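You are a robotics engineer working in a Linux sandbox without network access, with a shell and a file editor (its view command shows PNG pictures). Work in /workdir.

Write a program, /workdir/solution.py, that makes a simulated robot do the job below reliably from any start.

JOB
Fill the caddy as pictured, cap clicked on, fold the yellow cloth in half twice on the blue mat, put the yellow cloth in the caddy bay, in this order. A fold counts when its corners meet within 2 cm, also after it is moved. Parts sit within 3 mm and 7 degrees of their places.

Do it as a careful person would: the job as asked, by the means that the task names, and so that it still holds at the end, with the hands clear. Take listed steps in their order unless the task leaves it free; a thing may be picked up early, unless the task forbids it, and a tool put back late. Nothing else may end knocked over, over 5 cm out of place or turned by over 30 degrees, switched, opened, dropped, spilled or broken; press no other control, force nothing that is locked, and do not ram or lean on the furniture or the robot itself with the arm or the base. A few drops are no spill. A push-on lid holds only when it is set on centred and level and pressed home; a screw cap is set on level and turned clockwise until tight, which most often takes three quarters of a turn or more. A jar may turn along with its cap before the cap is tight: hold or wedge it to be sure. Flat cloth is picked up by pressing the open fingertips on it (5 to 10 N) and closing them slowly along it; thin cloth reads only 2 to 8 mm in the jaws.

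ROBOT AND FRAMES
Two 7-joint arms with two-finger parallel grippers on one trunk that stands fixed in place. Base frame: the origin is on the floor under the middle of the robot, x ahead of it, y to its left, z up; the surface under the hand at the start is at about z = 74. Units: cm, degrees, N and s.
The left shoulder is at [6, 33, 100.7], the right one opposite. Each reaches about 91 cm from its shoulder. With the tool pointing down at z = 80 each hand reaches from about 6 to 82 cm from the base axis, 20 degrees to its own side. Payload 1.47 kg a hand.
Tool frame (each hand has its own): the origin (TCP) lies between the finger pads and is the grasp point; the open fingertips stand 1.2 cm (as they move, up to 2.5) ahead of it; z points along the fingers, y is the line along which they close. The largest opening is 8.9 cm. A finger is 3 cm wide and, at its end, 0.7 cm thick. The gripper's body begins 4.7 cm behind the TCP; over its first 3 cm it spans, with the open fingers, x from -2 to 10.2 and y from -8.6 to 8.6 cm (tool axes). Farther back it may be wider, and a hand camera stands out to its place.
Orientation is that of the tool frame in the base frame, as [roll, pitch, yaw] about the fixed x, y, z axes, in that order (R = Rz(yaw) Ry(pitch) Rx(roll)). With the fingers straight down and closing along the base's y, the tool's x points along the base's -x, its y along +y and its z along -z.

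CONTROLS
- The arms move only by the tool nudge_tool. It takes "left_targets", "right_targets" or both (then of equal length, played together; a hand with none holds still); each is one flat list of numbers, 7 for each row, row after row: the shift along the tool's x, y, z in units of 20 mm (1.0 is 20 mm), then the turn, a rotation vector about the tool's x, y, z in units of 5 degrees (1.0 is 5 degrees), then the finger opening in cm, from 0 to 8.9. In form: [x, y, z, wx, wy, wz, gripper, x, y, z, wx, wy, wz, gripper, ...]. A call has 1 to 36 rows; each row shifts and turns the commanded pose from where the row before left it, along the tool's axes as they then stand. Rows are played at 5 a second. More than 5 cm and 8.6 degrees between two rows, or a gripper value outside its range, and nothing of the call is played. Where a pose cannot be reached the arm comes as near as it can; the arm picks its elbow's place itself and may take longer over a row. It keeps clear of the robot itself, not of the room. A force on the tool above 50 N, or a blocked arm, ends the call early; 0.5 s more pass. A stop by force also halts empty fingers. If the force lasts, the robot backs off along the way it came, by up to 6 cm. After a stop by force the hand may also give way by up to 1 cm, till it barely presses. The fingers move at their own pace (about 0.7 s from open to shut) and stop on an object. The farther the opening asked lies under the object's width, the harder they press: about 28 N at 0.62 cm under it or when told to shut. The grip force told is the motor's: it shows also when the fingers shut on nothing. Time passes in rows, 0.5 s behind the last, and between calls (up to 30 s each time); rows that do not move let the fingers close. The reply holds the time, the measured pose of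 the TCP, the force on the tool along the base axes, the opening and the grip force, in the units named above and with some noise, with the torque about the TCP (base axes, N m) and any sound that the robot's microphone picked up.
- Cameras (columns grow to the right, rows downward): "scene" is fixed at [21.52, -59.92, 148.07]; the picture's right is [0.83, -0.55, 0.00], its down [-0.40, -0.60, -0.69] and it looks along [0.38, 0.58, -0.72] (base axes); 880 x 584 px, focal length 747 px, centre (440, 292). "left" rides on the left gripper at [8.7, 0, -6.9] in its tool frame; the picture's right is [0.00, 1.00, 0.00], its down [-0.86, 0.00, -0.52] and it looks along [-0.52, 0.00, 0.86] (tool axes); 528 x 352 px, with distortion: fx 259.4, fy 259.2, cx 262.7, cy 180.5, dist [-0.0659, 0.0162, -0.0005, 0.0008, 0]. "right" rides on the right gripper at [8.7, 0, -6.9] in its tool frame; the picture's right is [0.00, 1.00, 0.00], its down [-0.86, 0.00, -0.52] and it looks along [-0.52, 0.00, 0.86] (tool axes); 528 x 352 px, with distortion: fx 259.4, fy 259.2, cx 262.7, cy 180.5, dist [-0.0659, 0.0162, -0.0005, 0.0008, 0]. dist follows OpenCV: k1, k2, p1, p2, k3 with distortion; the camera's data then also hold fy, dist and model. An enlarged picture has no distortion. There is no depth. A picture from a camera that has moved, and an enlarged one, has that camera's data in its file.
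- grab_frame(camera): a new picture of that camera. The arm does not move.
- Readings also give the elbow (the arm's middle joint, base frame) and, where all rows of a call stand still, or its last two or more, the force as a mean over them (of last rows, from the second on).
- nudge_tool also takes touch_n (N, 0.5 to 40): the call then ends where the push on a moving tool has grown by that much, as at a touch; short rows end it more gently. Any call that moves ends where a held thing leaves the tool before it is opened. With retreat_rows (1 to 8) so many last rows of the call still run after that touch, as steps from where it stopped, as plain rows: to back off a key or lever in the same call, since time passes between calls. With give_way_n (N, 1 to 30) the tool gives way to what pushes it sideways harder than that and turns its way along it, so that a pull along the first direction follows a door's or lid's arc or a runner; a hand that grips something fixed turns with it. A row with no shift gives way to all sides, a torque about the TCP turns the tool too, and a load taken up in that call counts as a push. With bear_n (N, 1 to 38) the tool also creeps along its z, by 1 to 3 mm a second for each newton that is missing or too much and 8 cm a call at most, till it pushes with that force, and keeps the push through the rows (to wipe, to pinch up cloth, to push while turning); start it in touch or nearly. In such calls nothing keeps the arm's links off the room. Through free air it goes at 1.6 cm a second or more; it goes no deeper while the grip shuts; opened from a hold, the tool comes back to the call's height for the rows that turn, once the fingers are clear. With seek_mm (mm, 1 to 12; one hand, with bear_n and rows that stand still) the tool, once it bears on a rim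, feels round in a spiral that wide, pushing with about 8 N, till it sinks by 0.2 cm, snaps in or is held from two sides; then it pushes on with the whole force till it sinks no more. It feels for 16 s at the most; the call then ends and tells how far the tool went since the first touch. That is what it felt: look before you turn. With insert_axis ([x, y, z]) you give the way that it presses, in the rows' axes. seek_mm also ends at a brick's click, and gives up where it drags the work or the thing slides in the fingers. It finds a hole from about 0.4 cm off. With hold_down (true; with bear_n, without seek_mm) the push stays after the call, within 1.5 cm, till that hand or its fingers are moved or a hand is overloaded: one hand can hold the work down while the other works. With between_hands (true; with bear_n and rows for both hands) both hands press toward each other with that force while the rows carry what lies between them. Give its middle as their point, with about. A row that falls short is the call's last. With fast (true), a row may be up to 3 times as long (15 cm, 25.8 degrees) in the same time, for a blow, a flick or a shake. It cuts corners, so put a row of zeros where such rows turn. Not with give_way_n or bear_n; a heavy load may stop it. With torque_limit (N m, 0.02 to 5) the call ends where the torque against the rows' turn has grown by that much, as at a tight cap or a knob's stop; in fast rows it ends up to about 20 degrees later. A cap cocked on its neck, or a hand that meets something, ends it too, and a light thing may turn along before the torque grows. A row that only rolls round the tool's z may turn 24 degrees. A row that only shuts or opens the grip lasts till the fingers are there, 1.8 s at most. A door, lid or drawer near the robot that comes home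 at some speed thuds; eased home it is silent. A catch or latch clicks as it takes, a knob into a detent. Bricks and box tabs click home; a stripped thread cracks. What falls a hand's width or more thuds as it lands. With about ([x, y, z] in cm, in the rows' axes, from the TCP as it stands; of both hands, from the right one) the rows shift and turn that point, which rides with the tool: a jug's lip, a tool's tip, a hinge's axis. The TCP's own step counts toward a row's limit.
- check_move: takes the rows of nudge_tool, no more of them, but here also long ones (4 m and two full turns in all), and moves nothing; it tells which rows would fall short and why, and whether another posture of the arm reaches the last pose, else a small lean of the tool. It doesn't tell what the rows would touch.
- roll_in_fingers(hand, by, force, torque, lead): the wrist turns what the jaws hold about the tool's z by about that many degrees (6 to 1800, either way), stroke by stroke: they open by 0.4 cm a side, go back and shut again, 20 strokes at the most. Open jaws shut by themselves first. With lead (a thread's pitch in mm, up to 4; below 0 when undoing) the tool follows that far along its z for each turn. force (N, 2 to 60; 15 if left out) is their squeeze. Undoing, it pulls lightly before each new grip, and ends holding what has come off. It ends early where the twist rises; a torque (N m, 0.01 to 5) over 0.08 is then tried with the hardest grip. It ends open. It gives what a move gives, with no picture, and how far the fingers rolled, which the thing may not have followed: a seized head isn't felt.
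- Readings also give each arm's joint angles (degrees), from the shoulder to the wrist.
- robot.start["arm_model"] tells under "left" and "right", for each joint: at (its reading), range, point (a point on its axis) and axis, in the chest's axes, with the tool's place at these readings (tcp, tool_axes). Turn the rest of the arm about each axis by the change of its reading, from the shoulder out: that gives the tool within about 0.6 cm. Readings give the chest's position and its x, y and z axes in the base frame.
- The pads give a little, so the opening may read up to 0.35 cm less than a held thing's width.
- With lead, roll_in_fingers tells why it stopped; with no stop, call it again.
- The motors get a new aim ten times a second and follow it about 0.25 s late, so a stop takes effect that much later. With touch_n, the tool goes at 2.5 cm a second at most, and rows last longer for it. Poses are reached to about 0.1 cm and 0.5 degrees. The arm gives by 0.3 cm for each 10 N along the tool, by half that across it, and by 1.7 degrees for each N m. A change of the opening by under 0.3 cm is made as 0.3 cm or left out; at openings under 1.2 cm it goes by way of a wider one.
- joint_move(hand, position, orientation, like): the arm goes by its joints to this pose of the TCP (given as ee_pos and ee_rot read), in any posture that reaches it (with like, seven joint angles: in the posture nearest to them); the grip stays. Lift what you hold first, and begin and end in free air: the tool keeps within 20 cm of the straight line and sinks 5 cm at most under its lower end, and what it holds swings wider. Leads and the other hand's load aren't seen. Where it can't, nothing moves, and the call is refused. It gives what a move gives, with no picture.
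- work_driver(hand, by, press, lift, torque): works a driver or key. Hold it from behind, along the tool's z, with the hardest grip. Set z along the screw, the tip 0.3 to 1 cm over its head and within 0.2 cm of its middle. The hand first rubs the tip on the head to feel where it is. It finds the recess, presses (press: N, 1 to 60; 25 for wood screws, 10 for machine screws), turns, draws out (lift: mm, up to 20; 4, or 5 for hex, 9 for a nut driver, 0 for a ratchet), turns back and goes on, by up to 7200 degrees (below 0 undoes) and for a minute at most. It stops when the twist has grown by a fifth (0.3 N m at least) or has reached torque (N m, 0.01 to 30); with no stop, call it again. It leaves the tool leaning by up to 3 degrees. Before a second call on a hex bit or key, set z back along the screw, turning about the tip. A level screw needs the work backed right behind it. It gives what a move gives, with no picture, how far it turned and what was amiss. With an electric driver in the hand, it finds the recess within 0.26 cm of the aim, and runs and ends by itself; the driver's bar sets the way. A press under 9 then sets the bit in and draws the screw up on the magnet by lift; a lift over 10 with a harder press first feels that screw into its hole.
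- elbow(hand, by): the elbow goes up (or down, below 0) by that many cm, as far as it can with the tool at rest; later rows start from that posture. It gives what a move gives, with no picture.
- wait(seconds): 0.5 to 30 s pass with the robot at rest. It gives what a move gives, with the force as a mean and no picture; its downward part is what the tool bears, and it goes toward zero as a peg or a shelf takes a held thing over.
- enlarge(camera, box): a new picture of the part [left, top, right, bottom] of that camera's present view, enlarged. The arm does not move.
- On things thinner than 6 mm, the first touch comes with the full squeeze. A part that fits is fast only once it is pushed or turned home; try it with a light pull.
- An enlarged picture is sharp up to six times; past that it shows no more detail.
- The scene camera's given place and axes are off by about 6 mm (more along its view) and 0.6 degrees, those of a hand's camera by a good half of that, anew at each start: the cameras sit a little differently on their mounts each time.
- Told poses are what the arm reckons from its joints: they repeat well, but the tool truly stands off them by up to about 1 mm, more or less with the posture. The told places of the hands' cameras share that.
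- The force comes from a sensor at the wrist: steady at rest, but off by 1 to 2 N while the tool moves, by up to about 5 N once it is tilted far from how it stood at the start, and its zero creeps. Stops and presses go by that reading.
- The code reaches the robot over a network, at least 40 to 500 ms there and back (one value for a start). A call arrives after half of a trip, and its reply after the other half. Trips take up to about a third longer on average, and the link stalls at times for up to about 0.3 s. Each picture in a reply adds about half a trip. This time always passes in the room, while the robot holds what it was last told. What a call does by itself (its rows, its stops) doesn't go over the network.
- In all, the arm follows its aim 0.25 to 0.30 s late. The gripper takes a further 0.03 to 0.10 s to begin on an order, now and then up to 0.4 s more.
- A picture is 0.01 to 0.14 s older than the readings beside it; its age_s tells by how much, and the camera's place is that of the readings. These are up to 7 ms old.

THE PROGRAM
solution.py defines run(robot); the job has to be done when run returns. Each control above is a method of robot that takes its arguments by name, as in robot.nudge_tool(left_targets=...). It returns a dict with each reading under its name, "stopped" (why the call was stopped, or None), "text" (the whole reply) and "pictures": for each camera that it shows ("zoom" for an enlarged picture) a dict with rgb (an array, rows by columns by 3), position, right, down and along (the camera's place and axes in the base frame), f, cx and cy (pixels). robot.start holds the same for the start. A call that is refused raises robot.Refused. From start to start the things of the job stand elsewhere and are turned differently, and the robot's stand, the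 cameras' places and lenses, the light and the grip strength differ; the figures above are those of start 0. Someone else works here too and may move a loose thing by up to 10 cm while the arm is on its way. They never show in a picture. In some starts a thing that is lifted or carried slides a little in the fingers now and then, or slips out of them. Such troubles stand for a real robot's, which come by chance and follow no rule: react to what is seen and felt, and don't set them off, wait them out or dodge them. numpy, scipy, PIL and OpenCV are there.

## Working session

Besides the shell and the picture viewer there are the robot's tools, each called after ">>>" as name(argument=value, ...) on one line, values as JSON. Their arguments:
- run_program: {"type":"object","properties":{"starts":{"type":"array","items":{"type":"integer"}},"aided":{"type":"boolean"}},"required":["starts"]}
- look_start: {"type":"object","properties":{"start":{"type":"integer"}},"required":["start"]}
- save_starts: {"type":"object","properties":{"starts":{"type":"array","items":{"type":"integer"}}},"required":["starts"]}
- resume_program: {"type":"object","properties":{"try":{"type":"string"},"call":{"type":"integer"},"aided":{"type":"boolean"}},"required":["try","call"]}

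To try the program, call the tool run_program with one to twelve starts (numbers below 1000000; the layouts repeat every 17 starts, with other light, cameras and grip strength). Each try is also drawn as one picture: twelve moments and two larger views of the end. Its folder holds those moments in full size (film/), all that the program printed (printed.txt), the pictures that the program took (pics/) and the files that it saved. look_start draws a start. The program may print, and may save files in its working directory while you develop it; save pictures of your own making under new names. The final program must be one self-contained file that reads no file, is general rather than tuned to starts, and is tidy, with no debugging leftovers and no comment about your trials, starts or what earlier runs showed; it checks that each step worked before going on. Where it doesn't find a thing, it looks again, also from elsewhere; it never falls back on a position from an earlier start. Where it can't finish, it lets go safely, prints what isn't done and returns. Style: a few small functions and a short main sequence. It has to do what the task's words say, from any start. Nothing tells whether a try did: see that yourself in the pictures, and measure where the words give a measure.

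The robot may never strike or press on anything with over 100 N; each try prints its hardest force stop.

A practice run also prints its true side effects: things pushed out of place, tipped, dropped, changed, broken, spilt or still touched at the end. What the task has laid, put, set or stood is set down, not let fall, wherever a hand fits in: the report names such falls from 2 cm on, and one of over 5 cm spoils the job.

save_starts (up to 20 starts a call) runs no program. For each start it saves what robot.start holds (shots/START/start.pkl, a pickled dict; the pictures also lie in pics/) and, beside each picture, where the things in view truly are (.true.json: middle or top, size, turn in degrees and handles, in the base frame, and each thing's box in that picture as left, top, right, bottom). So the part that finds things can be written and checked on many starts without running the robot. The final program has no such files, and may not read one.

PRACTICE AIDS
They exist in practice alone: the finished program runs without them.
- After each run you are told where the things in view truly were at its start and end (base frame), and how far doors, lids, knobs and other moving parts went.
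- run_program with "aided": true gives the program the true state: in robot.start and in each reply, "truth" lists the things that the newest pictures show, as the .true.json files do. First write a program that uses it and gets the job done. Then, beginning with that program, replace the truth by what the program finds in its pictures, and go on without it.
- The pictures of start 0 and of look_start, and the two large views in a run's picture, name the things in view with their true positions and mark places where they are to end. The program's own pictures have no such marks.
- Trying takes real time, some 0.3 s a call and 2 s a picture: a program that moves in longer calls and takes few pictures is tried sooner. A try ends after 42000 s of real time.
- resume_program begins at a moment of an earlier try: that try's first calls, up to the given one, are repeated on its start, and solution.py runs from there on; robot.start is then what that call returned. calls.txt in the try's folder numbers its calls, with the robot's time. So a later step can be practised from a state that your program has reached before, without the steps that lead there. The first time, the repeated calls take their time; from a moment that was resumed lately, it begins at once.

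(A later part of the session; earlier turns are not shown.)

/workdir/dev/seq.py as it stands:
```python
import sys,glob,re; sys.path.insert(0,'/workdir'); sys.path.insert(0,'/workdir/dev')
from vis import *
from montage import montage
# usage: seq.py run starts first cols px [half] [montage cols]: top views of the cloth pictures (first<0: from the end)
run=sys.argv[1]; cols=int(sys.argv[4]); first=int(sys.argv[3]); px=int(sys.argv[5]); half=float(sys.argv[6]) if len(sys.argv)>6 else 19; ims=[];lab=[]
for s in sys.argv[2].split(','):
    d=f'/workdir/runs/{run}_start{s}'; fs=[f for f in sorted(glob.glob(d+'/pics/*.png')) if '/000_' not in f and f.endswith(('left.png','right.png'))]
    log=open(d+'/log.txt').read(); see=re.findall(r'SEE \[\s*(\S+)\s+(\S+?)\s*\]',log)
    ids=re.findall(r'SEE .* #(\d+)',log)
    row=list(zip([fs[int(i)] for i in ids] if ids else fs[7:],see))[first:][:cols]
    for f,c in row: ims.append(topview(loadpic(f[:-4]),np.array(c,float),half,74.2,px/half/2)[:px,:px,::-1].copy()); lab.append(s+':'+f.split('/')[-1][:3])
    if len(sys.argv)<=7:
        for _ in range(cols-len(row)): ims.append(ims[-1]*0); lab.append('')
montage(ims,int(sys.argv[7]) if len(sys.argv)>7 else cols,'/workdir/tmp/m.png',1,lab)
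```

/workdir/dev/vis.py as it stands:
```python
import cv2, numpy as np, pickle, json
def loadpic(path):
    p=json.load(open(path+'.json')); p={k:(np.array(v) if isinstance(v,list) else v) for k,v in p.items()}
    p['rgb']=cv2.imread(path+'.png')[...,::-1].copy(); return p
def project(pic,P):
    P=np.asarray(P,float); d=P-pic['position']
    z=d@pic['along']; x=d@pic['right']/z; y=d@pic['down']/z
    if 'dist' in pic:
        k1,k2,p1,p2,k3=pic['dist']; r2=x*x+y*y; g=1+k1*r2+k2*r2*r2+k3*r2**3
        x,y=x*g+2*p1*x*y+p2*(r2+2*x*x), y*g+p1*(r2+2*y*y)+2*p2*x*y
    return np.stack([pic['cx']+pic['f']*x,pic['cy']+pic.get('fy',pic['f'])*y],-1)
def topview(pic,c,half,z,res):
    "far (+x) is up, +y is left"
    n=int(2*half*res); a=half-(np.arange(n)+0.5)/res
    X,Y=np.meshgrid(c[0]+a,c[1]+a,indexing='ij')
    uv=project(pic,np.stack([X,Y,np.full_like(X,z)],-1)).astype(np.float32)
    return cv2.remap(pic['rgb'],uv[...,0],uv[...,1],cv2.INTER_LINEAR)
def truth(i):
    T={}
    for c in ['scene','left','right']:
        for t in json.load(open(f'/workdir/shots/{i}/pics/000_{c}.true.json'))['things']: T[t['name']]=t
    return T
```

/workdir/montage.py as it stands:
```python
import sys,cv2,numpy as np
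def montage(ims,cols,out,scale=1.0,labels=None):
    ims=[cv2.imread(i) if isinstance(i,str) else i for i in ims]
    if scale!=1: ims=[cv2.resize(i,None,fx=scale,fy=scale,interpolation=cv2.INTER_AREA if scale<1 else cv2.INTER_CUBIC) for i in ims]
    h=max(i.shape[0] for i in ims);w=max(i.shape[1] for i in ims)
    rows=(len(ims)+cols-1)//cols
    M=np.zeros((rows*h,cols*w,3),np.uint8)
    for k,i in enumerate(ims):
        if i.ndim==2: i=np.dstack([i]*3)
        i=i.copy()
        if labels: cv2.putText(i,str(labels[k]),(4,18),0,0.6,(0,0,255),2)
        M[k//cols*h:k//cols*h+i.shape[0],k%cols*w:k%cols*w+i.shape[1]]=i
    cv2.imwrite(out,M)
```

>>> run_program(starts=[34,36,40,41,42,44,45,46,47,48,49,50], aided=true)

```text
start 34: the program ran to its end; ended at 527 s after 247 calls; force stops 0; side effects: none; picture: runs/046_start34/film.png
truly, at the start (base frame, cm): white caddy middle [55.7, -9.9, 75.4], turned 7.0 degrees; screen spray middle [49.9, -32.0, 79.3], turned -61.0 degrees; dust brush middle [41.4, -20.9, 78.4], turned -99.0 degrees; swab tube middle [66.5, -30.2, 78.0], turned 61.0 degrees; cleaning putty pot middle [38.6, -13.2, 76.1], turned -60.0 degrees; spray cap middle [43.7, -30.2, 75.4], turned -171.0 degrees; yellow cloth middle [59.8, 38.1, 75.8], its own corners [[63.4, 43.1, 74.1], [55.2, 40.1, 74.1], [53.0, 28.9, 74.2], [70.9, 39.2, 74.1]], 27% lying open; blue mat top [55.2, 13.5, 74.1], turned -90.0 degrees; caddy bay top [56.1, -13.4, 74.5], turned 7.0 degrees; white charging lead middle [47.6, -41.5, 74.2]; wide white plug middle [59.0, -38.8, 74.4], turned -90.0 degrees; slim white plug middle [59.0, -44.2, 74.4], turned -90.0 degrees; blue cased phone middle [73.2, -40.1, 78.9], turned -90.0 degrees
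truly, at the end (base frame, cm): white caddy middle [55.7, -10.0, 75.4], turned 8.0 degrees; screen spray middle [47.3, -1.6, 79.8], turned -62.0 degrees; dust brush middle [51.7, -1.0, 79.0], turned -139.0 degrees; swab tube middle [55.5, -0.4, 78.6], turned 22.0 degrees; cleaning putty pot middle [60.8, 0.4, 76.6], turned -59.0 degrees; spray cap middle [47.3, -1.6, 84.2], turned -155.0 degrees; yellow cloth middle [56.1, -14.2, 75.2], its own corners [[49.6, -21.3, 74.6], [50.0, -20.4, 75.4], [50.0, -21.8, 75.3], [49.7, -21.1, 74.8]], 25% lying open; blue mat top [55.2, 13.5, 74.1], turned -90.0 degrees; caddy bay top [56.2, -13.5, 74.5], turned 8.0 degrees; marker pen middle [19.0, 63.6, 86.9], turned 5.0 degrees; white charging lead middle [47.6, -41.5, 74.2]; wide white plug middle [59.0, -38.8, 74.4], turned -90.0 degrees; desk fan speed dial middle [15.9, 77.2, 90.7], turned to 0.0 degrees (shut 0.0, open 120.0); slim white plug middle [59.0, -44.2, 74.4], turned -90.0 degrees; black charging lead middle [47.6, -52.5, 74.2]; desk fan middle [17.1, 84.1, 105.9], turned -10.0 degrees
truly, parts that move: desk fan speed dial turns from 0 (shut) to 120 (open) degrees: 0 at the start, 0 to 0 on the way, 0 at the end

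start 36: the program ran to its end; ended at 132 s after 52 calls; force stops 0; side effects: none; picture: runs/046_start36/film.png
truly, at the start (base frame, cm): white caddy middle [71.5, -26.7, 75.3], turned 90.0 degrees; screen spray middle [50.6, -35.0, 79.3], turned 127.0 degrees; dust brush middle [51.7, -14.4, 78.4], turned -119.0 degrees; swab tube middle [51.9, -19.1, 78.0], turned 110.0 degrees; cleaning putty pot middle [46.2, -15.1, 76.1], turned -90.0 degrees; spray cap middle [52.1, -25.4, 75.4], turned -150.0 degrees; yellow cloth middle [62.4, 31.7, 75.7], its own corners [[65.4, 38.8, 74.5], [58.8, 32.9, 74.1], [58.2, 20.0, 74.2], [72.8, 32.6, 74.1]], 25% lying open; blue mat top [60.2, 8.5, 74.1], turned -90.0 degrees; caddy bay top [75.0, -26.7, 74.4], turned 90.0 degrees; white charging lead middle [52.6, -46.5, 74.2]; wide white plug middle [64.0, -43.8, 74.4], turned -90.0 degrees
truly, at the end (base frame, cm): white caddy middle [71.5, -26.8, 75.3], turned 90.0 degrees; screen spray middle [50.6, -35.0, 79.3], turned 127.0 degrees; dust brush middle [51.7, -14.4, 78.4], turned -119.0 degrees; swab tube middle [51.9, -19.1, 78.0], turned 110.0 degrees; cleaning putty pot middle [64.8, -8.2, 76.3], turned 2.0 degrees; spray cap middle [52.1, -25.4, 75.4], turned -150.0 degrees; yellow cloth middle [62.4, 31.7, 75.7], its own corners [[65.4, 38.8, 74.5], [58.8, 32.9, 74.1], [58.2, 20.0, 74.2], [72.8, 32.6, 74.1]], 25% lying open; blue mat top [60.2, 8.5, 74.1], turned -90.0 degrees; caddy bay top [75.0, -26.8, 74.4], turned 90.0 degrees; marker pen middle [24.0, 58.6, 86.9], turned 5.0 degrees; desk fan speed dial middle [20.8, 72.2, 90.7], turned to 0.0 degrees (shut 0.0, open 120.0); desk fan vanes middle [21.3, 75.0, 112.5], turned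 to 0.0 degrees (shut 0.0, open 180.0); desk fan middle [22.1, 79.1, 105.9], turned -10.0 degrees; ink pad middle [5.0, 63.6, 86.8], turned 0.0 degrees; white charging lead middle [52.6, -46.5, 74.2]; wide white plug middle [64.0, -43.8, 74.4], turned -90.0 degrees
truly, parts that move: desk fan speed dial turns from 0 (shut) to 120 (open) degrees: 0 at the start, 0 to 0 on the way, 0 at the end; desk fan vanes turns from 0 (shut) to 180 (open) degrees: 0 at the start, 0 to 0 on the way, 0 at the end

start 40: the program ran to its end; ended at 716 s after 319 calls; force stops 0; side effects: none; picture: runs/046_start40/film.png
truly, at the start (base frame, cm): white caddy middle [66.6, -19.5, 75.4], turned -169.0 degrees; screen spray middle [61.3, -39.1, 79.3], turned 94.0 degrees; dust brush middle [51.4, -25.6, 78.4], turned -75.0 degrees; swab tube middle [43.9, -28.2, 78.0], turned -127.0 degrees; cleaning putty pot middle [46.3, -18.1, 76.1], turned -99.0 degrees; spray cap middle [54.3, -40.4, 75.4], turned -72.0 degrees; yellow cloth middle [56.4, 31.2, 75.6], its own corners [[56.1, 37.7, 74.4], [53.2, 29.9, 74.1], [57.8, 18.9, 74.7], [65.1, 39.0, 74.1]], 26% lying open; blue mat top [60.2, 8.5, 74.1], turned -90.0 degrees; caddy bay top [65.9, -16.1, 74.5], turned -169.0 degrees; white charging lead middle [52.6, -46.5, 74.2]; wide white plug middle [64.0, -43.8, 74.4], turned -90.0 degrees
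truly, at the end (base frame, cm): white caddy middle [66.5, -19.6, 75.4], turned -170.0 degrees; screen spray middle [75.2, -27.8, 79.7], turned 105.0 degrees; dust brush middle [70.9, -28.5, 78.8], turned -105.0 degrees; swab tube middle [67.0, -29.3, 78.4], turned -147.0 degrees; cleaning putty pot middle [61.7, -30.3, 76.5], turned -129.0 degrees; spray cap middle [75.2, -27.8, 84.1], turned -63.0 degrees; yellow cloth middle [57.8, 13.4, 74.5], its own corners [[66.2, -1.1, 75.2], [42.9, 0.5, 74.2], [46.5, 28.8, 74.6], [70.7, 21.6, 76.9]], 80% lying open; blue mat top [60.2, 8.5, 74.1], turned -90.0 degrees; caddy bay top [65.9, -16.1, 74.5], turned -170.0 degrees; marker pen middle [24.0, 58.6, 86.9], turned 5.0 degrees; desk fan middle [22.1, 79.1, 105.9], turned -10.0 degrees; white charging lead middle [52.6, -46.5, 74.2]; wide white plug middle [64.0, -43.8, 74.4], turned -90.0 degrees; slim white plug middle [64.0, -49.2, 74.4], turned -90.0 degrees

start 41: the program ran to its end; ended at 512 s after 255 calls; force stops 2, the hardest at 53 N; side effects: cc cloth on the floor; picture: runs/046_start41/film.png
truly, at the start (base frame, cm): white caddy middle [57.5, -23.6, 75.3], turned 90.0 degrees; screen spray middle [67.4, -9.0, 79.3], turned 37.0 degrees; dust brush middle [39.3, -22.4, 78.4], turned -72.0 degrees; swab tube middle [38.8, -27.5, 78.0], turned -95.0 degrees; cleaning putty pot middle [38.6, -12.7, 76.1], turned -159.0 degrees; spray cap middle [40.1, -34.3, 75.4], turned -26.0 degrees; yellow cloth middle [59.1, 39.0, 75.7], its own corners [[60.0, 46.0, 74.2], [54.9, 39.1, 74.1], [58.1, 26.1, 74.2], [68.3, 43.5, 74.1]], 26% lying open; blue mat top [55.2, 13.5, 74.1], turned -90.0 degrees; caddy bay top [61.0, -23.6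, 74.4], turned 90.0 degrees; white charging lead middle [47.6, -41.5, 74.2]; wide white plug middle [59.0, -38.8, 74.4], turned -90.0 degrees
truly, at the end (base frame, cm): white caddy middle [57.5, -23.5, 75.3], turned 90.0 degrees; screen spray middle [48.0, -30.7, 79.7], turned 48.0 degrees; dust brush middle [47.9, -26.2, 78.8], turned -32.0 degrees; swab tube middle [47.9, -22.3, 78.4], turned -75.0 degrees; cleaning putty pot middle [47.8, -17.0, 76.5], turned -179.0 degrees; spray cap middle [48.0, -30.7, 84.0], turned -115.0 degrees; yellow cloth middle [32.9, 2.7, 1.7], its own corners [[30.5, -6.0, 0.3], [36.5, -1.4, 0.1], [37.4, 0.4, 0.9], [40.2, -3.0, 0.1]], 19% lying open; blue mat top [55.2, 13.5, 74.1], turned -90.0 degrees; marker pen middle [19.0, 63.6, 86.9], turned 5.0 degrees; white charging lead middle [47.6, -41.5, 74.2]; wide white plug middle [59.0, -38.8, 74.4], turned -90.0 degrees; slim white plug middle [59.0, -44.2, 74.4], turned -90.0 degrees; black charging lead middle [47.6, -52.5, 74.2]; desk fan middle [17.1, 84.1, 105.9], turned -10.0 degrees; wide black plug middle [59.0, -49.8, 74.4], turned -90.0 degrees; blue cased phone middle [73.2, -40.1, 78.9], turned -90.0 degrees

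start 42: the program ran to its end; ended at 863 s after 376 calls; force stops 2, the hardest at 50 N; side effects: none; picture: runs/046_start42/film.png
truly, at the start (base frame, cm): white caddy middle [74.5, -17.4, 75.4], turned -172.0 degrees; screen spray middle [60.0, -42.5, 79.3], turned 134.0 degrees; dust brush middle [56.6, -29.3, 78.4], turned -128.0 degrees; swab tube middle [53.4, -40.6, 78.0], turned -23.0 degrees; cleaning putty pot middle [58.9, -19.3, 76.1], turned -179.0 degrees; spray cap middle [83.0, -37.7, 75.4], turned 76.0 degrees; yellow cloth middle [74.4, 23.8, 75.7], its own corners [[79.6, 29.6, 74.7], [70.9, 26.5, 74.1], [64.3, 13.8, 74.2], [85.1, 21.1, 74.2]], 29% lying open; blue mat top [70.2, 3.5, 74.1], turned -90.0 degrees; caddy bay top [74.0, -13.9, 74.6], turned -172.0 degrees; marker pen middle [34.0, 53.6, 86.9], turned 5.0 degrees
truly, at the end (base frame, cm): white caddy middle [74.4, -17.5, 75.4], turned -172.0 degrees; screen spray middle [82.7, -26.1, 79.8], turned 124.0 degrees; dust brush middle [78.3, -26.7, 78.8], turned -137.0 degrees; swab tube middle [74.4, -27.2, 78.4], turned -3.0 degrees; cleaning putty pot middle [69.2, -27.9, 76.5], turned -178.0 degrees; spray cap middle [82.7, -26.1, 84.1], turned 86.0 degrees; yellow cloth middle [59.2, 7.9, 75.8], its own corners [[66.5, 12.3, 74.2], [62.0, 17.4, 75.5], [60.5, 10.1, 74.2], [66.4, 7.2, 74.6]], 25% lying open; blue mat top [70.2, 3.5, 74.1], turned -90.0 degrees; caddy bay top [74.0, -14.0, 74.6], turned -172.0 degrees; marker pen middle [34.0, 53.6, 86.9], turned 5.0 degrees; desk fan speed dial middle [30.8, 67.2, 90.7], turned to 0.0 degrees (shut 0.0, open 120.0); desk fan vanes middle [31.3, 70.0, 112.5], turned to 0.0 degrees (shut 0.0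, open 180.0); desk fan middle [32.1, 74.1, 105.9], turned -10.0 degrees; ink pad middle [15.0, 58.6, 86.8], turned 0.0 degrees
truly, parts that move: desk fan speed dial turns from 0 (shut) to 120 (open) degrees: 0 at the start, 0 to 0 on the way, 0 at the end; desk fan vanes turns from 0 (shut) to 180 (open) degrees: 0 at the start, 0 to 0 on the way, 0 at the end

start 44: the program ran to its end; ended at 821 s after 349 calls; force stops 0; side effects: cc cap on the floor; picture: runs/046_start44/film.png
truly, at the start (base frame, cm): white caddy middle [59.7, -13.3, 75.3], turned -90.0 degrees; screen spray middle [46.5, -29.4, 79.3], turned 103.0 degrees; dust brush middle [40.1, -18.7, 78.4], turned -79.0 degrees; swab tube middle [42.2, -23.1, 78.0], turned 81.0 degrees; cleaning putty pot middle [40.8, -11.4, 76.1], turned -3.0 degrees; spray cap middle [39.2, -4.8, 75.4], turned 154.0 degrees; yellow cloth middle [53.9, 44.8, 75.7], its own corners [[57.8, 49.8, 74.1], [50.7, 47.4, 74.1], [44.6, 37.2, 74.2], [65.9, 43.9, 74.1]], 28% lying open; blue mat top [55.2, 18.5, 74.1], turned -90.0 degrees; caddy bay top [56.2, -13.3, 74.4], turned -90.0 degrees; white charging lead middle [47.6, -36.5, 74.2]; wide white plug middle [59.0, -33.8, 74.4], turned -90.0 degrees; slim white plug middle [59.0, -39.2, 74.4], turned -90.0 degrees; blue cased phone middle [73.2, -35.1, 78.9], turned -90.0 degrees
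truly, at the end (base frame, cm): white caddy middle [59.7, -13.0, 75.3], turned -91.0 degrees; screen spray middle [69.4, -6.1, 79.7], turned -116.0 degrees; dust brush middle [69.4, -10.6, 78.8], turned -50.0 degrees; swab tube middle [69.2, -14.6, 78.4], turned 81.0 degrees; cleaning putty pot middle [69.1, -19.9, 76.5], turned -45.0 degrees; spray cap middle [67.3, -13.5, 1.3], turned 15.0 degrees; yellow cloth middle [53.9, 44.8, 75.7], its own corners [[57.8, 49.8, 74.1], [50.7, 47.4, 74.1], [44.6, 37.2, 74.2], [65.9, 43.9, 74.1]], 28% lying open; blue mat top [55.2, 18.5, 74.1], turned -90.0 degrees; caddy bay top [56.2, -13.0, 74.4], turned -91.0 degrees; marker pen middle [19.0, 68.6, 86.9], turned 5.0 degrees; white charging lead middle [47.6, -36.7, 74.2]; wide white plug middle [59.0, -33.8, 74.4], turned -90.0 degrees; slim white plug middle [59.0, -39.2, 74.4], turned -88.0 degrees; black charging lead middle [47.6, -47.5, 74.2]; wide black plug middle [59.0, -44.8, 74.4], turned -90.0 degrees; blue cased phone middle [73.2, -35.1, 78.9], turned -90.0 degrees
truly, parts that move: desk fan vanes turns from 0 (shut) to 180 (open) degrees: 0 at the start, 0 to 0 on the way, 0 at the end

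start 45: the program ran to its end; ended at 598 s after 255 calls; force stops 0; side effects: none; picture: runs/046_start45/film.png
truly, at the start (base frame, cm): white caddy middle [74.7, -28.3, 75.3], turned -90.0 degrees; screen spray middle [62.8, -43.4, 79.3], turned -25.0 degrees; dust brush middle [56.2, -32.0, 78.4], turned -90.0 degrees; swab tube middle [53.4, -27.6, 78.0], turned 25.0 degrees; cleaning putty pot middle [55.0, -21.2, 76.1], turned -150.0 degrees; spray cap middle [55.0, -37.2, 75.4], turned -67.0 degrees; yellow cloth middle [73.0, 25.7, 75.7], its own corners [[73.8, 33.2, 74.1], [68.7, 26.3, 74.1], [68.9, 14.8, 74.2], [82.0, 29.2, 74.1]], 26% lying open; blue mat top [70.2, 3.5, 74.1], turned -90.0 degrees; caddy bay top [71.2, -28.3, 74.4], turned -90.0 degrees
truly, at the end (base frame, cm): white caddy middle [74.6, -28.3, 75.3], turned -90.0 degrees; screen spray middle [84.2, -21.1, 79.7], turned -49.0 degrees; dust brush middle [84.2, -25.6, 78.8], turned -70.0 degrees; swab tube middle [84.1, -29.6, 78.4], turned 75.0 degrees; cleaning putty pot middle [84.2, -34.8, 76.5], turned -39.0 degrees; spray cap middle [84.2, -21.1, 84.0], turned -66.0 degrees; yellow cloth middle [69.7, -27.7, 74.9], its own corners [[63.5, -34.5, 75.2], [63.4, -34.8, 75.7], [63.1, -34.4, 75.9], [62.6, -33.8, 74.5]], 27% lying open; blue mat top [70.2, 3.5, 74.1], turned -90.0 degrees; caddy bay top [71.1, -28.3, 74.4], turned -90.0 degrees; desk fan speed dial middle [30.8, 67.2, 90.7], turned to 0.0 degrees (shut 0.0, open 120.0); desk fan vanes middle [31.3, 70.0, 112.5], turned to 0.0 degrees (shut 0.0, open 180.0); ink pad middle [15.0, 58.6, 86.8], turned 0.0 degrees; desk fan middle [32.1, 74.1, 105.9], turned -10.0 degrees
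truly, parts that move: desk fan vanes turns from 0 (shut) to 180 (open) degrees: 0 at the start, 0 to 0 on the way, 0 at the end; desk fan speed dial turns from 0 (shut) to 120 (open) degrees: 0 at the start, 0 to 0 on the way, 0 at the end

start 46: the program ran to its end; ended at 783 s after 373 calls; force stops 1, the hardest at 51 N; side effects: none; picture: runs/046_start46/film.png
truly, at the start (base frame, cm): white caddy middle [63.4, -15.2, 75.4], turned -14.0 degrees; screen spray middle [48.7, -37.6, 79.3], turned -39.0 degrees; dust brush middle [46.2, -32.0, 78.4], turned -116.0 degrees; swab tube middle [56.0, -39.3, 78.0], turned 64.0 degrees; cleaning putty pot middle [46.5, -14.3, 76.1], turned 7.0 degrees; spray cap middle [41.6, -35.9, 75.4], turned 101.0 degrees; yellow cloth middle [66.9, 32.5, 75.8], its own corners [[68.9, 39.8, 74.8], [63.6, 32.9, 74.1], [62.6, 21.4, 74.2], [76.7, 35.1, 74.1]], 24% lying open; blue mat top [60.2, 8.5, 74.1], turned -90.0 degrees; caddy bay top [62.5, -18.6, 74.5], turned -14.0 degrees; white charging lead middle [52.6, -46.5, 74.2]; wide white plug middle [64.0, -43.8, 74.4], turned -90.0 degrees
truly, at the end (base frame, cm): white caddy middle [63.4, -15.3, 75.4], turned -14.0 degrees; screen spray middle [58.8, -4.3, 79.8], turned -49.0 degrees; dust brush middle [63.1, -5.3, 79.0], turned 154.0 degrees; swab tube middle [67.0, -6.2, 78.6], turned 94.0 degrees; cleaning putty pot middle [72.1, -7.6, 76.6], turned 34.0 degrees; spray cap middle [58.8, -4.3, 84.2], turned 95.0 degrees; yellow cloth middle [65.4, 17.1, 75.7], its own corners [[60.7, 9.6, 74.2], [61.4, 9.5, 74.3], [67.7, 26.9, 75.4], [61.7, 27.1, 74.4]], 29% lying open; blue mat top [60.2, 8.5, 74.1], turned -90.0 degrees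; caddy bay top [62.6, -18.7, 74.5], turned -14.0 degrees; desk fan middle [22.1, 79.1, 105.9], turned -10.0 degrees; white charging lead middle [52.6, -46.5, 74.2]; wide white plug middle [64.0, -43.8, 74.4], turned -90.0 degrees; slim white plug middle [64.0, -49.2, 74.4], turned -90.0 degrees

start 47: the program ran to its end; ended at 734 s after 319 calls; force stops 0; side effects: none; picture: runs/046_start47/film.png
truly, at the start (base frame, cm): white caddy middle [65.5, -16.8, 75.4], turned -175.0 degrees; screen spray middle [47.9, -36.8, 79.3], turned -136.0 degrees; dust brush middle [54.2, -34.5, 78.4], turned -116.0 degrees; swab tube middle [50.0, -19.3, 78.0], turned 7.0 degrees; cleaning putty pot middle [43.5, -14.7, 76.1], turned 47.0 degrees; spray cap middle [68.0, -37.7, 75.4], turned -49.0 degrees; yellow cloth middle [55.9, 35.5, 75.9], its own corners [[59.7, 40.3, 74.2], [51.3, 35.4, 74.2], [48.6, 26.2, 74.5], [67.0, 35.5, 74.1]], 26% lying open; blue mat top [60.2, 8.5, 74.1], turned -90.0 degrees; caddy bay top [65.2, -13.3, 74.5], turned -175.0 degrees; white charging lead middle [52.6, -46.5, 74.2]; wide white plug middle [64.0, -43.8, 74.4], turned -90.0 degrees
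truly, at the end (base frame, cm): white caddy middle [65.6, -16.8, 75.4], turned -175.0 degrees; screen spray middle [73.5, -25.8, 79.7], turned -130.0 degrees; dust brush middle [68.9, -26.2, 78.8], turned -135.0 degrees; swab tube middle [65.1, -26.6, 78.4], turned -14.0 degrees; cleaning putty pot middle [59.8, -27.0, 76.5], turned -2.0 degrees; spray cap middle [73.5, -25.9, 84.1], turned 30.0 degrees; yellow cloth middle [56.6, 13.7, 74.6], its own corners [[43.1, -0.8, 74.2], [63.8, 0.2, 74.8], [65.4, 23.9, 75.8], [45.0, 21.1, 74.2]], 74% lying open; blue mat top [60.2, 8.5, 74.1], turned -90.0 degrees; caddy bay top [65.2, -13.3, 74.5], turned -175.0 degrees; marker pen middle [24.0, 58.6, 86.9], turned 5.0 degrees; desk fan speed dial middle [20.8, 72.2, 90.7], turned to 0.0 degrees (shut 0.0, open 120.0); desk fan middle [22.1, 79.1, 105.9], turned -10.0 degrees; ink pad middle [5.0, 63.6, 86.8], turned 0.0 degrees; white charging lead middle [52.6, -46.5, 74.2]; wide white plug middle [64.0, -43.8, 74.4], turned -90.0 degrees; slim white plug middle [64.0, -49.2, 74.4], turned -90.0 degrees
truly, parts that move: desk fan speed dial turns from 0 (shut) to 120 (open) degrees: 0 at the start, 0 to 0 on the way, 0 at the end

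start 48: the program ran to its end; ended at 106 s after 45 calls; force stops 0; side effects: none; picture: runs/046_start48/film.png
truly, at the start (base frame, cm): white caddy middle [74.7, -18.3, 75.3], turned -90.0 degrees; screen spray middle [72.1, -32.1, 79.3], turned -104.0 degrees; dust brush middle [54.4, -22.5, 78.4], turned -67.0 degrees; swab tube middle [55.5, -17.7, 78.0], turned -111.0 degrees; cleaning putty pot middle [55.2, -10.3, 76.1], turned -42.0 degrees; spray cap middle [57.3, -30.6, 75.4], turned -116.0 degrees; yellow cloth middle [66.6, 41.4, 75.8], its own corners [[69.8, 47.4, 74.5], [62.2, 43.2, 74.1], [60.2, 30.7, 76.1], [78.2, 41.8, 74.2]], 27% lying open; blue mat top [70.2, 13.5, 74.1], turned -90.0 degrees; caddy bay top [71.2, -18.3, 74.4], turned -90.0 degrees; purple charging lead middle [62.6, -63.5, 74.2]; black charging lead middle [62.6, -52.5, 74.2]; slim purple plug middle [74.0, -66.2, 74.4], turned -90.0 degrees; wide purple plug middle [74.0, -60.8, 74.4], turned -90.0 degrees; white charging lead middle [62.6, -41.5, 74.2]; slim black plug middle [74.0, -55.2, 74.4], turned -90.0 degrees; wide black plug middle [74.0, -49.8, 74.4], turned -90.0 degrees
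truly, at the end (base frame, cm): white caddy middle [74.7, -18.3, 75.3], turned -90.0 degrees; screen spray middle [72.1, -32.1, 79.3], turned -104.0 degrees; dust brush middle [54.4, -22.5, 78.4], turned -67.0 degrees; swab tube middle [55.5, -17.7, 78.0], turned -111.0 degrees; cleaning putty pot middle [76.9, -23.7, 76.7], turned 115.0 degrees; spray cap middle [57.3, -30.6, 75.4], turned -116.0 degrees; yellow cloth middle [66.6, 41.4, 75.8], its own corners [[69.8, 47.4, 74.5], [62.2, 43.2, 74.1], [60.2, 30.7, 76.1], [78.2, 41.8, 74.2]], 27% lying open; blue mat top [70.2, 13.5, 74.1], turned -90.0 degrees; caddy bay top [71.2, -18.3, 74.4], turned -90.0 degrees; white charging lead middle [62.6, -41.5, 74.2]

start 49: the program ran to its end; ended at 1036 s after 440 calls; force stops 0; side effects: none; picture: runs/046_start49/film.png
truly, at the start (base frame, cm): white caddy middle [65.8, -14.7, 75.4], turned 13.0 degrees; screen spray middle [43.6, -28.9, 79.3], turned -91.0 degrees; dust brush middle [50.4, -21.9, 78.4], turned -83.0 degrees; swab tube middle [45.2, -23.3, 78.0], turned -54.0 degrees; cleaning putty pot middle [49.2, -14.3, 76.1], turned -86.0 degrees; spray cap middle [56.1, -32.8, 75.4], turned -178.0 degrees; yellow cloth middle [56.0, 41.0, 75.6], its own corners [[58.7, 47.7, 74.1], [52.3, 41.8, 74.1], [51.4, 30.1, 74.2], [66.3, 43.1, 74.1]], 25% lying open; blue mat top [60.2, 13.5, 74.1], turned -90.0 degrees; caddy bay top [66.6, -18.1, 74.5], turned 13.0 degrees; white charging lead middle [52.6, -41.5, 74.2]
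truly, at the end (base frame, cm): white caddy middle [65.7, -14.7, 75.4], turned 13.0 degrees; screen spray middle [56.6, -7.0, 79.8], turned -92.0 degrees; dust brush middle [61.0, -5.9, 79.0], turned -143.0 degrees; swab tube middle [64.8, -5.1, 78.6], turned -74.0 degrees; cleaning putty pot middle [69.9, -3.9, 76.7], turned -96.0 degrees; spray cap middle [56.6, -7.0, 84.2], turned -167.0 degrees; yellow cloth middle [66.6, -18.1, 74.9], its own corners [[60.6, -26.2, 74.8], [60.4, -24.5, 75.5], [60.8, -26.2, 75.0], [60.5, -25.7, 74.9]], 26% lying open; blue mat top [60.2, 13.5, 74.1], turned -90.0 degrees; caddy bay top [66.5, -18.1, 74.5], turned 13.0 degrees; marker pen middle [24.0, 63.6, 86.9], turned 5.0 degrees; white charging lead middle [52.6, -41.5, 74.2]; desk fan speed dial middle [20.9, 77.2, 90.7], turned to 0.0 degrees (shut 0.0, open 120.0); desk fan vanes middle [21.4, 80.0, 112.5], turned to 0.0 degrees (shut 0.0, open 180.0); wide white plug middle [64.0, -38.8, 74.4], turned -90.0 degrees; desk fan middle [22.1, 84.1, 105.9], turned -10.0 degrees; slim white plug middle [64.0, -44.2, 74.4], turned -90.0 degrees
truly, parts that move: desk fan speed dial turns from 0 (shut) to 120 (open) degrees: 0 at the start, 0 to 0 on the way, 0 at the end; desk fan vanes turns from 0 (shut) to 180 (open) degrees: 0 at the start, 0 to 0 on the way, 0 at the end

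start 50: the program ran to its end; ended at 762 s after 354 calls; force stops 0; side effects: none; picture: runs/046_start50/film.png
truly, at the start (base frame, cm): white caddy middle [67.2, -6.1, 75.4], turned -1.0 degrees; screen spray middle [49.5, -29.3, 79.3], turned -112.0 degrees; dust brush middle [43.5, -14.8, 78.4], turned -113.0 degrees; swab tube middle [49.6, -15.6, 78.0], turned 63.0 degrees; cleaning putty pot middle [47.7, -4.4, 76.1], turned -67.0 degrees; spray cap middle [64.8, -27.1, 75.4], turned 135.0 degrees; yellow cloth middle [61.5, 50.0, 75.7], its own corners [[63.5, 56.8, 74.1], [58.1, 50.6, 74.1], [56.8, 38.8, 74.3], [72.3, 53.2, 74.1]], 26% lying open; blue mat top [60.2, 18.5, 74.1], turned -90.0 degrees; caddy bay top [67.1, -9.6, 74.5], turned -1.0 degrees; white charging lead middle [52.6, -36.5, 74.2]; wide white plug middle [64.0, -33.8, 74.4], turned -90.0 degrees
truly, at the end (base frame, cm): white caddy middle [67.2, -6.1, 75.4], turned -1.0 degrees; screen spray middle [60.2, 3.6, 79.9], turned -123.0 degrees; dust brush middle [64.7, 3.6, 79.0], turned -173.0 degrees; swab tube middle [68.6, 3.5, 78.6], turned 83.0 degrees; cleaning putty pot middle [73.9, 3.4, 76.7], turned -46.0 degrees; spray cap middle [60.2, 3.6, 84.2], turned 155.0 degrees; yellow cloth middle [53.2, 28.1, 75.0], its own corners [[51.0, 19.3, 74.2], [47.0, 16.4, 77.6], [63.8, 30.3, 74.9], [58.0, 37.2, 74.2]], 40% lying open; blue mat top [60.2, 18.5, 74.1], turned -90.0 degrees; caddy bay top [67.1, -9.6, 74.5], turned -1.0 degrees; white charging lead middle [52.6, -36.5, 74.2]; wide white plug middle [64.0, -33.8, 74.4], turned -90.0 degrees; black charging lead middle [52.6, -47.5, 74.2]; slim white plug middle [64.0, -39.2, 74.4], turned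 -90.0 degrees; wide black plug middle [64.0, -44.8, 74.4], turned -90.0 degrees
```

```bash
cd /workdir; for s in 34 36 40 41 42 44 45 46 47 48 49 50; do echo "== $s"; grep -E "LAYOUT|FILLED|DONE|Not done|clear|UPSET|STAND|ROLL|^##|fringe|!! [0-9]" runs/046_start$s/log.txt | grep -v "heard: snap" | sed -E 's/\|.*\| gap/ gap/' | cut -c1-170; done
```

```text
== 34
LAYOUT 0 {'rounds': 12, 'attempts': 3} edge 34.62499999999997
##  sim 35.7 03:22:40
FILLED
##  sim 220.6 03:29:58
  fringe 1.29  gap 1.5/1.5
  fringe 1.17  gap 1.4/1.4
DONE  gap 1.4/1.4
##  sim 522.1 03:57:09
== 36
LAYOUT 2 {'rounds': 12, 'attempts': 3} edge 39.37499999999997
##  sim 41.1 03:22:20
   !! 65.9 stopped in row 7 (right hand): the held thing left the tool; the commanded pose is now the measured one
   !! 65.9 heard: thud
UPSET stopped in row 7 (right hand): the held thing left the tool; the commanded pose is now the measured one [ 61.9  -19.93  93.18] [[64.9, -8.5, 76.4], -8.0, 177]
Not done: filling the caddy; folding the cloth twice and laying it in the bay (the putty pot was not found)
== 40
LAYOUT 6 {'rounds': 12, 'attempts': 3, 'redo': 'fold_once'} edge 39.824999999999974
##  sim 36.9 03:22:51
FILLED
##  sim 222.7 03:30:10
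UPSET forced after fold_once l w8.90 f0 Fz-0 r w8.90 f0 Fz-0  gap 30.3/30.3
Not done: folding the cloth twice and laying it in the bay (too many rounds)
== 41
LAYOUT 7 {'rounds': 12, 'attempts': 3} edge 34.574999999999974
##  sim 34.0 03:21:57
   !! 196.0 stopped in row 2 (right hand): it sank and bears again, or is held from two sides; the commanded pose is now t
FILLED
##  sim 201.7 03:28:43
  fringe 6.46  gap 1.3/1.5
UPSET the second fold is not even l w8.87 f0 Fz0 r w8.87 f0 Fz1  gap 1.3/1.5
   !! 418.6 stopped in row 13 (right hand): the force on the tool passed its limit at 53 N (the readings are from after th
UPSET stopped in row 13 (right hand): the force on the tool passed its limit at 53 N (the readings are from after the stop) (hand on the other arm); the commanded pose is
   !! 439.8 stopped in row 14 (right hand): the force on the tool passed its limit at 53 N (the readings are from after th
UPSET stopped in row 14 (right hand): the force on the tool passed its limit at 53 N (the readings are from after the stop) (hand on the other arm); the commanded pose is
Not done: folding the cloth twice and laying it in the bay (the cloth was not found)
== 42
LAYOUT 8 {'rounds': 12, 'attempts': 3} edge 49.62499999999997
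##  sim 38.1 03:22:16
   !! 201.0 stopped in row 2 (right hand): it sank and bears again, or is held from two sides; the commanded pose is now t
FILLED
##  sim 210.6 03:29:25
UPSET the cloth is not in the fingers l w0.15 f26 Fz-0 r w0.25 f26 Fz0  gap 30.1/37.5
   !! 329.6 stopped in row 20 (right hand): the force on the tool passed its limit at 50 N (the readings are from after th
UPSET stopped in row 20 (right hand): the force on the tool passed its limit at 50 N (the readings are from after the stop) (hand on the other arm); the commanded pose is
  fringe 6.34  gap 1.1/1.8
UPSET the second fold is not even l w8.83 f0 Fz0 r w8.87 f0 Fz-0  gap 1.1/1.8
   !! 623.1 stopped in row 19 (right hand): the force on the tool passed its limit at 50 N (the readings are from after th
UPSET stopped in row 19 (right hand): the force on the tool passed its limit at 50 N (the readings are from after the stop) (hand on the other arm); the commanded pose is
  fringe 1.64  gap 2.7/2.7
UPSET the second fold is not even l w8.87 f0 Fz0 r w8.87 f0 Fz0  gap 2.7/2.7
Not done: folding the cloth twice and laying it in the bay (too many rounds)
== 44
LAYOUT 10 {'rounds': 12, 'attempts': 3, 'redo': 'fold_again'} edge 34.574999999999974
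##  sim 36.5 03:22:46
UPSET the part is not in the fingers [ 40.87 -11.36  79.18] [[39.6, -14.4, 76.1], 2.0, 0]
   !! 206.0 stopped in row 4 (right hand): the held thing left the tool; the commanded pose is now the measured one
UPSET stopped in row 4 (right hand): the held thing left the tool; the commanded pose is now the measured one [ 46.58 -29.54  92.99] [[49.2, -37.0, 75.8], 4.0, 93]
STAND screen spray 90 Grasp(score=0.7147206090186287, point=array([ 49.92, -40.87,  77.11]), yaw=-72.80000000000001, lean=array([-8.87, 28.66]), opening=4.4) Grasp(score=
   !! 357.2 stopped in row 6 (right hand): the held thing left the tool; the commanded pose is now the measured one
   !! 357.2 heard: thud
UPSET stopped in row 6 (right hand): the held thing left the tool; the commanded pose is now the measured one [39.14 -4.79 92.96] [[26.8, -14.4, 61.1], 143.0, 85]
   !! 359.2 heard: thud, thud, thud
Not done: filling the caddy; folding the cloth twice and laying it in the bay (the spray cap is not in its place)
== 45
LAYOUT 11 {'rounds': 12, 'attempts': 3} edge 49.77499999999997
##  sim 37.6 03:22:52
   !! 165.7 stopped in row 4 (right hand): the held thing left the tool; the commanded pose is now the measured one
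UPSET stopped in row 4 (right hand): the held thing left the tool; the commanded pose is now the measured one [ 62.8  -43.41  92.39] [[62.6, -43.4, 79.3], -25.0, 0]
   !! 260.3 stopped in row 2 (right hand): it sank and bears again, or is held from two sides; the commanded pose is now t
FILLED
##  sim 265.0 03:31:42
UPSET the cloth is not in the fingers l w0.08 f0 Fz-0 r w0.23 f7 Fz-0  gap 39.5/39.5
  fringe 0.55  gap 0.9/1.4
  fringe 0.81  gap 1.3/1.8
DONE  gap 1.3/1.8
##  sim 592.5 03:58:26
== 46
LAYOUT 12 {'rounds': 12, 'attempts': 3, 'redo': 'lay_in_bay'} edge 39.67499999999997
##  sim 35.2 03:22:49
UPSET the part is not in the fingers [ 46.51 -14.36  79.17] [[47.6, -20.6, 76.1], 4.0, 0]
   !! 229.2 stopped in row 2 (right hand): it sank and bears again, or is held from two sides; the commanded pose is now t
FILLED
##  sim 237.8 03:31:05
UPSET the cloth is not in the fingers l w0.00 f23 Fz0 r w0.29 f6 Fz-1  gap 32.2/32.2
   !! 305.4 stopped in row 3 (left hand): the held thing left the tool; the commanded pose is now the measured one
UPSET stopped in row 3 (left hand): the held thing left the tool; the commanded pose is now the measured one l w0.00 f23 Fz-0 r w0.29 f6 Fz-0  gap 31.5/31.5
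   !! 400.9 stopped in row 11 (right hand): the force on the tool passed its limit at 51 N (the readings are from after th
UPSET stopped in row 11 (right hand): the force on the tool passed its limit at 51 N (the readings are from after the stop) (hand on the other arm); the commanded pose is
  fringe 0.83  gap 1.1/1.1
  fringe 0.77  gap 1.1/1.1
UPSET forced after lay_in_bay l w8.83 f0 Fz0 r w8.88 f0 Fz-0  gap 1.1/1.1
Not done: folding the cloth twice and laying it in the bay (too many rounds)
== 47
LAYOUT 13 {'rounds': 12, 'attempts': 3, 'redo': 'fold_again'} edge 39.574999999999974
##  sim 38.4 03:22:50
FILLED
##  sim 232.1 03:30:57
  fringe 0.95  gap 0.8/0.9
UPSET forced after fold_again l w8.90 f0 Fz-0 r w8.90 f0 Fz1  gap 0.8/0.9
Not done: folding the cloth twice and laying it in the bay (too many rounds)
== 48
LAYOUT 14 {'rounds': 12, 'attempts': 3} edge 49.72499999999997
##  sim 38.7 03:22:18
   !! 62.8 stopped in row 10 (right hand): the held thing left the tool; the commanded pose is now the measured one
   !! 62.8 heard: thud
UPSET stopped in row 10 (right hand): the held thing left the tool; the commanded pose is now the measured one [ 78.43 -21.83  93.1 ] [[76.9, -23.7, 76.7], 115.0, 89]
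ROLL putty pot [-0.47  0.88  0.  ] Grasp(score=-10.209326919474806, point=array([ 77.52, -23.4 ,  81.53]), yaw=118.26666666666665, lean=array([-0.,  0.]), opening=0)
Not done: filling the caddy; folding the cloth twice and laying it in the bay (the fallen putty pot is out of reach)
== 49
LAYOUT 15 {'rounds': 12, 'attempts': 3, 'redo': 'lay_in_bay'} edge 39.62499999999997
##  sim 39.1 03:22:17
   !! 57.6 stopped in row 5 (right hand): the held thing left the tool; the commanded pose is now the measured one
UPSET stopped in row 5 (right hand): the held thing left the tool; the commanded pose is now the measured one [ 49.01 -14.44  92.8 ] [[47.6, -14.2, 76.1], -86.0, 0]
   !! 178.5 stopped in row 8 (right hand): the held thing left the tool; the commanded pose is now the measured one
   !! 178.5 heard: thud
UPSET stopped in row 8 (right hand): the held thing left the tool; the commanded pose is now the measured one [60.31 -7.09 93.  ] [[57.6, -11.8, 78.9], -103.0, 3]
FILLED
##  sim 343.0 03:34:15
  fringe 1.30  gap 1.5/1.6
  fringe 1.07  gap 2.0/2.0
UPSET forced after lay_in_bay l w8.88 f0 Fz-0 r w8.88 f0 Fz-0  gap 2.0/2.0
   !! None left hand would fall short: row 4, 5 (row 4: the arm would meet the other arm; short by 1.0 cm and 1.0 degrees; no clear posture reaches the last pose
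  fringe 1.42  gap 1.7/1.7
  fringe 1.29  gap 1.7/1.8
DONE  gap 1.7/1.8
##  sim 1031.2 04:35:46
== 50
LAYOUT 16 {'rounds': 12, 'attempts': 3, 'redo': 'fold_once'} edge 39.674999999999976
##  sim 35.4 03:22:07
FILLED
##  sim 229.4 03:30:04
UPSET forced after fold_once l w8.89 f0 Fz-0 r w8.89 f0 Fz2  gap 29.8/29.8
  fringe 6.00  gap 3.3/4.0
UPSET the second fold is not even l w8.89 f0 Fz-0 r w8.89 f0 Fz1  gap 3.3/4.0
UPSET the cloth is not in the fingers l w0.03 f0 Fz-0 r w8.89 f0 Fz0  gap 3.4/4.1
UPSET the cloth is not in the fingers l w0.00 f0 Fz-0 r w8.89 f0 Fz0  gap 3.5/4.1
Not done: folding the cloth twice and laying it in the bay (too many rounds)
```

```bash
cd /workdir; cat > dev/lg.sh <<'E'
#!/bin/bash
# lg.sh run start [from-pattern]
sed -n "/${3:-FILLED}/,\$p" /workdir/runs/$1_start$2/log.txt | grep -E "SEE|SPREAD|DRAW|DRAG|UPSET|FOLD1|fringe|taut|PACKET" | sed -E 's/Pinch\(spot=array//g; s/ [0-9]{2}:[0-9]{2} #/ #/; s/(yaw=-?[0-9]+)\.[0-9]+/\1/g; s/lean=array//g; s/([0-9]\.[0-9]{2})[0-9]+/\1/g; s/\|.*\| gap [0-9.\/]+//; s/[][()]//g; s/ +/ /g' | cut -c1-150
E
chmod +x dev/lg.sh; dev/lg.sh 046 40; echo; dev/lg.sh 046 47;  python3 dev/seq.py 046 40,47 0 24 200 21 8
```

```text
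 SEE 59.28 28.94 area 213 w 19.09 d 17.60 full 0.63 turn 15.1 230.9 #36
DRAG 58.76, 21.63, yaw=23, 0., 0. 40.62 -3.22
 SEE 49.87 12.43 area 292 w 29.26 d 15.98 full 0.62 turn 6.0 250.6 #37
SPREAD -60 doubt -0.76 55.2, 14.3, yaw=77, 0., 0., 44.41, -0.28, yaw=11, 0., 0. 90, 90 18.14
 taut 25.54 
 SEE 56.47 11.87 area 822 w 29.20 d 29.24 full 0.96 turn -1.9 290.1 #38
FOLD1 {'left': 56.86, 24.68, yaw=87, 0., 0., 'right': 56.65, -1. , yaw=87, 0., 0.}
 SEE 56.43 9.81 area 429 w 14.53 d 30.57 full 0.96 turn 0.6 332.7 #39
UPSET forced after fold_once l w8.90 f0 Fz-0 r w8.90 f0 Fz-0 
 SEE 56.57 9.77 area 429 w 14.52 d 30.66 full 0.96 turn 0.3 342.8 #40
DRAW left 70.47, 14.63, yaw=1, 0., 0.
 SEE 43.55 9.84 area 253 w 21.64 d 15.58 full 0.75 turn -37.1 375.2 #41
SPREAD -60 doubt 0.02 51.2 , 15.21, yaw=81, 0., 0., 42.24, -0.72, yaw=65, 0., 0. 90, 90 18.26
 taut 23.86 
 SEE 63.31 8.76 area 416 w 27.09 d 23.12 full 0.66 turn 26.6 408.5 #42
 SEE 62.94 9. area 448 w 27.34 d 22.92 full 0.71 turn 25.2 411.3 #43
SPREAD 180 doubt -0.39 50.15, 15.62, yaw=109, 0., 0., 69.04, -0.08, yaw=160, 9.45, -3.26 90, 90 24.56
 taut 27.75 
 SEE 66.85 9.8 area 383 w 26.72 d 23.83 full 0.60 turn 40.8 455.6 #44
 SEE 61.12 10.11 area 380 w 32.94 d 19.12 full 0.60 turn 9.5 457.7 #45
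 SEE 66.47 10.12 area 383 w 26.64 d 23.73 full 0.60 turn 40.9 460.0 #46
DRAW right 66.76, -4.09, yaw=97, 0., 0.
 SEE 61.56 7.41 area 219 w 13.62 d 23.73 full 0.67 turn -31.9 484.7 #47
 SEE 61.35 7.52 area 219 w 13.54 d 23.74 full 0.68 turn -31.8 486.7 #48
DRAW left 51.02, 10.65, yaw=-11, 0., 0.
 SEE 52.71 8.71 area 227 w 13.06 d 27.93 full 0.62 turn 34.4 517.4 #49
SPREAD -60 doubt -0.60 63.26, 11.2 , yaw=15, 0., 0., 45.57, 0. , yaw=-0, 0., 0. 90, 90 20.93
 taut 22.09 
 SEE 58.72 8.75 area 574 w 26.55 d 27.65 full 0.78 turn 12.2 557.7 #50
 SEE 58.71 8.77 area 566 w 26.53 d 27.47 full 0.77 turn 12.7 559.4 #51
SPREAD 180 doubt -1.98 45.35, 17.67, yaw=112, 0., 0., 49.65, 0.03, yaw=101, 0., 0. 90, 90 18.15
 taut 18.23 
 SEE 56.74 9.49 area 601 w 26.31 d 26.50 full 0.86 turn 3.7 597.8 #52
SPREAD 180 doubt -1.05 68.11, 19.63, yaw=1, 0., 0., 44.45, 19.43, yaw=0, 0., 0. 90, 90 23.65
 taut 23.93 
 SEE 54.61 11.54 area 617 w 26.64 d 26.17 full 0.88 turn -0.8 634.7 #53
SPREAD 180 doubt -0.99 49.17, 21.01, yaw=15, 0., 0., 44.68, 1.25, yaw=97, 0., 0. 90, 90 20.26
 taut 18.41 
 SEE 62.43 12.27 area 504 w 27.27 d 21.10 full 0.87 turn -9.3 673.5 #54
 SEE 62.24 12.28 area 497 w 27.19 d 20.81 full 0.87 turn -9.2 675.1 #55
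SPREAD 180 doubt -0.75 56.43, 25.6 , yaw=80, 0., 0., 52.58, 2.03, yaw=80, 0., 0. 90, 90 23.87
 taut 23.49 
 SEE 56.82 13.54 area 676 w 28.79 d 26.33 full 0.89 turn -2.7 712.9 #56

 SEE 57.81 32.9 area 192 w 19.16 d 16.82 full 0.59 turn -4.9 239.4 #34
DRAG 51.2 , 27.68, yaw=-30, 0., 0. 41.38 -0.63
 SEE 47.56 15.12 area 328 w 25.02 d 21.60 full 0.60 turn -43.3 257.3 #35
SPREAD -60 doubt -1.04 59.23, 16.28, yaw=52, 0., 0., 45.37, 2.57, yaw=19, 0., 0. 90, 90 19.49
 taut 19.37 
 SEE 57.24 13.82 area 660 w 23.97 d 29.70 full 0.92 turn -1.9 294.8 #36
SPREAD 90 doubt -1.74 70.53, 22.63, yaw=-5, 0., 0., 44.27, 23.71, yaw=-3, 0., 0. 90, 90 26.27
 taut 26.47 
 SEE 55.53 15.1 area 735 w 29.80 d 26.27 full 0.93 turn -2.8 333.4 #37
SPREAD 180 doubt -1.70 45.51, 28.39, yaw=87, 0., 0., 45.95, 1.96, yaw=91, 0., 0. 90, 90 26.42
 taut 26.13 
 SEE 55.58 13.85 area 709 w 30.08 d 24.80 full 0.95 turn 1.6 369.7 #38
FOLD1 {'left': 57.74, 26.56, yaw=92, 0., 0., 'right': 57.97, 0.85, yaw=92, 0., 0.}
 SEE 56.04 9.94 area 428 w 14.73 d 30.00 full 0.96 turn 0.1 410.4 #39
 SEE 52.64 9.82 area 416 w 14.78 d 29.32 full 0.96 turn 0.2 432.0 #40
 SEE 60.13 9.89 area 210 w 14.72 d 14.73 full 0.96 turn 1.0 467.9 #41
PACKET pose 52.3 9.82 0.2 strip 29.99 14.73 extent 0.55 -7.38 15.26 7.48 
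 fringe 0.95 
UPSET forced after fold_again l w8.90 f0 Fz-0 r w8.90 f0 Fz1 
 SEE 60.11 9.97 area 209 w 14.72 d 14.67 full 0.96 turn 1.4 478.0 #42
DRAW left 66.1 , 14.87, yaw=3, 0., 0.
 SEE 42.59 4.7 area 74 w 9.62 d 10.70 full 0.71 turn -4.8 507.2 #43
 SEE 42.85 6.1 area 81 w 9.36 d 11.15 full 0.77 turn -17.2 509.2 #44
DRAW right 44.68, 2.01, yaw=76, 0., 0.
 SEE 58.85 10.59 area 136 w 10.59 d 16.44 full 0.78 turn -20.6 537.2 #45
DRAG 53.65, 15.23, yaw=-68, 0., 0. 41.38 -0.63
 SEE 50.39 7.27 area 146 w 15.90 d 11.73 full 0.78 turn -27.7 558.8 #46
DRAW right 53.43, 4.16, yaw=-32, 0., 0.
 SEE 51.52 10.2 area 202 w 25.71 d 14.75 full 0.53 turn 44.0 581.3 #47
SPREAD -60 doubt 0.72 48.58, 21.57, yaw=65, 0., 0., 49.7 , 5.35, yaw=101, 0., 0. 90, 90 16.25
 taut 17.86 
 SEE 61.16 12.34 area 533 w 26.55 d 25.78 full 0.77 turn 34.8 615.8 #48
 SEE 60.93 12.39 area 525 w 26.32 d 25.63 full 0.77 turn 34.4 617.5 #49
SPREAD 180 doubt -0.40 64.25, 27.6 , yaw=37, 0., 0., 46.06, 13.5 , yaw=35, 0., 0. 90, 90 23.01
 taut 23.38 
 SEE 56.68 14.3 area 657 w 26.54 d 26.59 full 0.93 turn 0.0 651.9 #50
SPREAD 180 doubt -1.30 46.18, 24.1 , yaw=89, 0., 0., 46.84, 2.54, yaw=90, 0., 0. 90, 90 21.56
 taut 21.09 
 SEE 56.03 16.03 area 614 w 26.41 d 24.74 full 0.94 turn -4.6 692.8 #51
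SPREAD 180 doubt -0.29 47.17, 28.78, yaw=90, 0., 0., 45.8, 4.8, yaw=86, 0., 0. 90, 90 24.01
 taut 26.02 
 SEE 55.22 13.16 area 631 w 27.62 d 24.93 full 0.91 turn 1.5 728.8 #52
```

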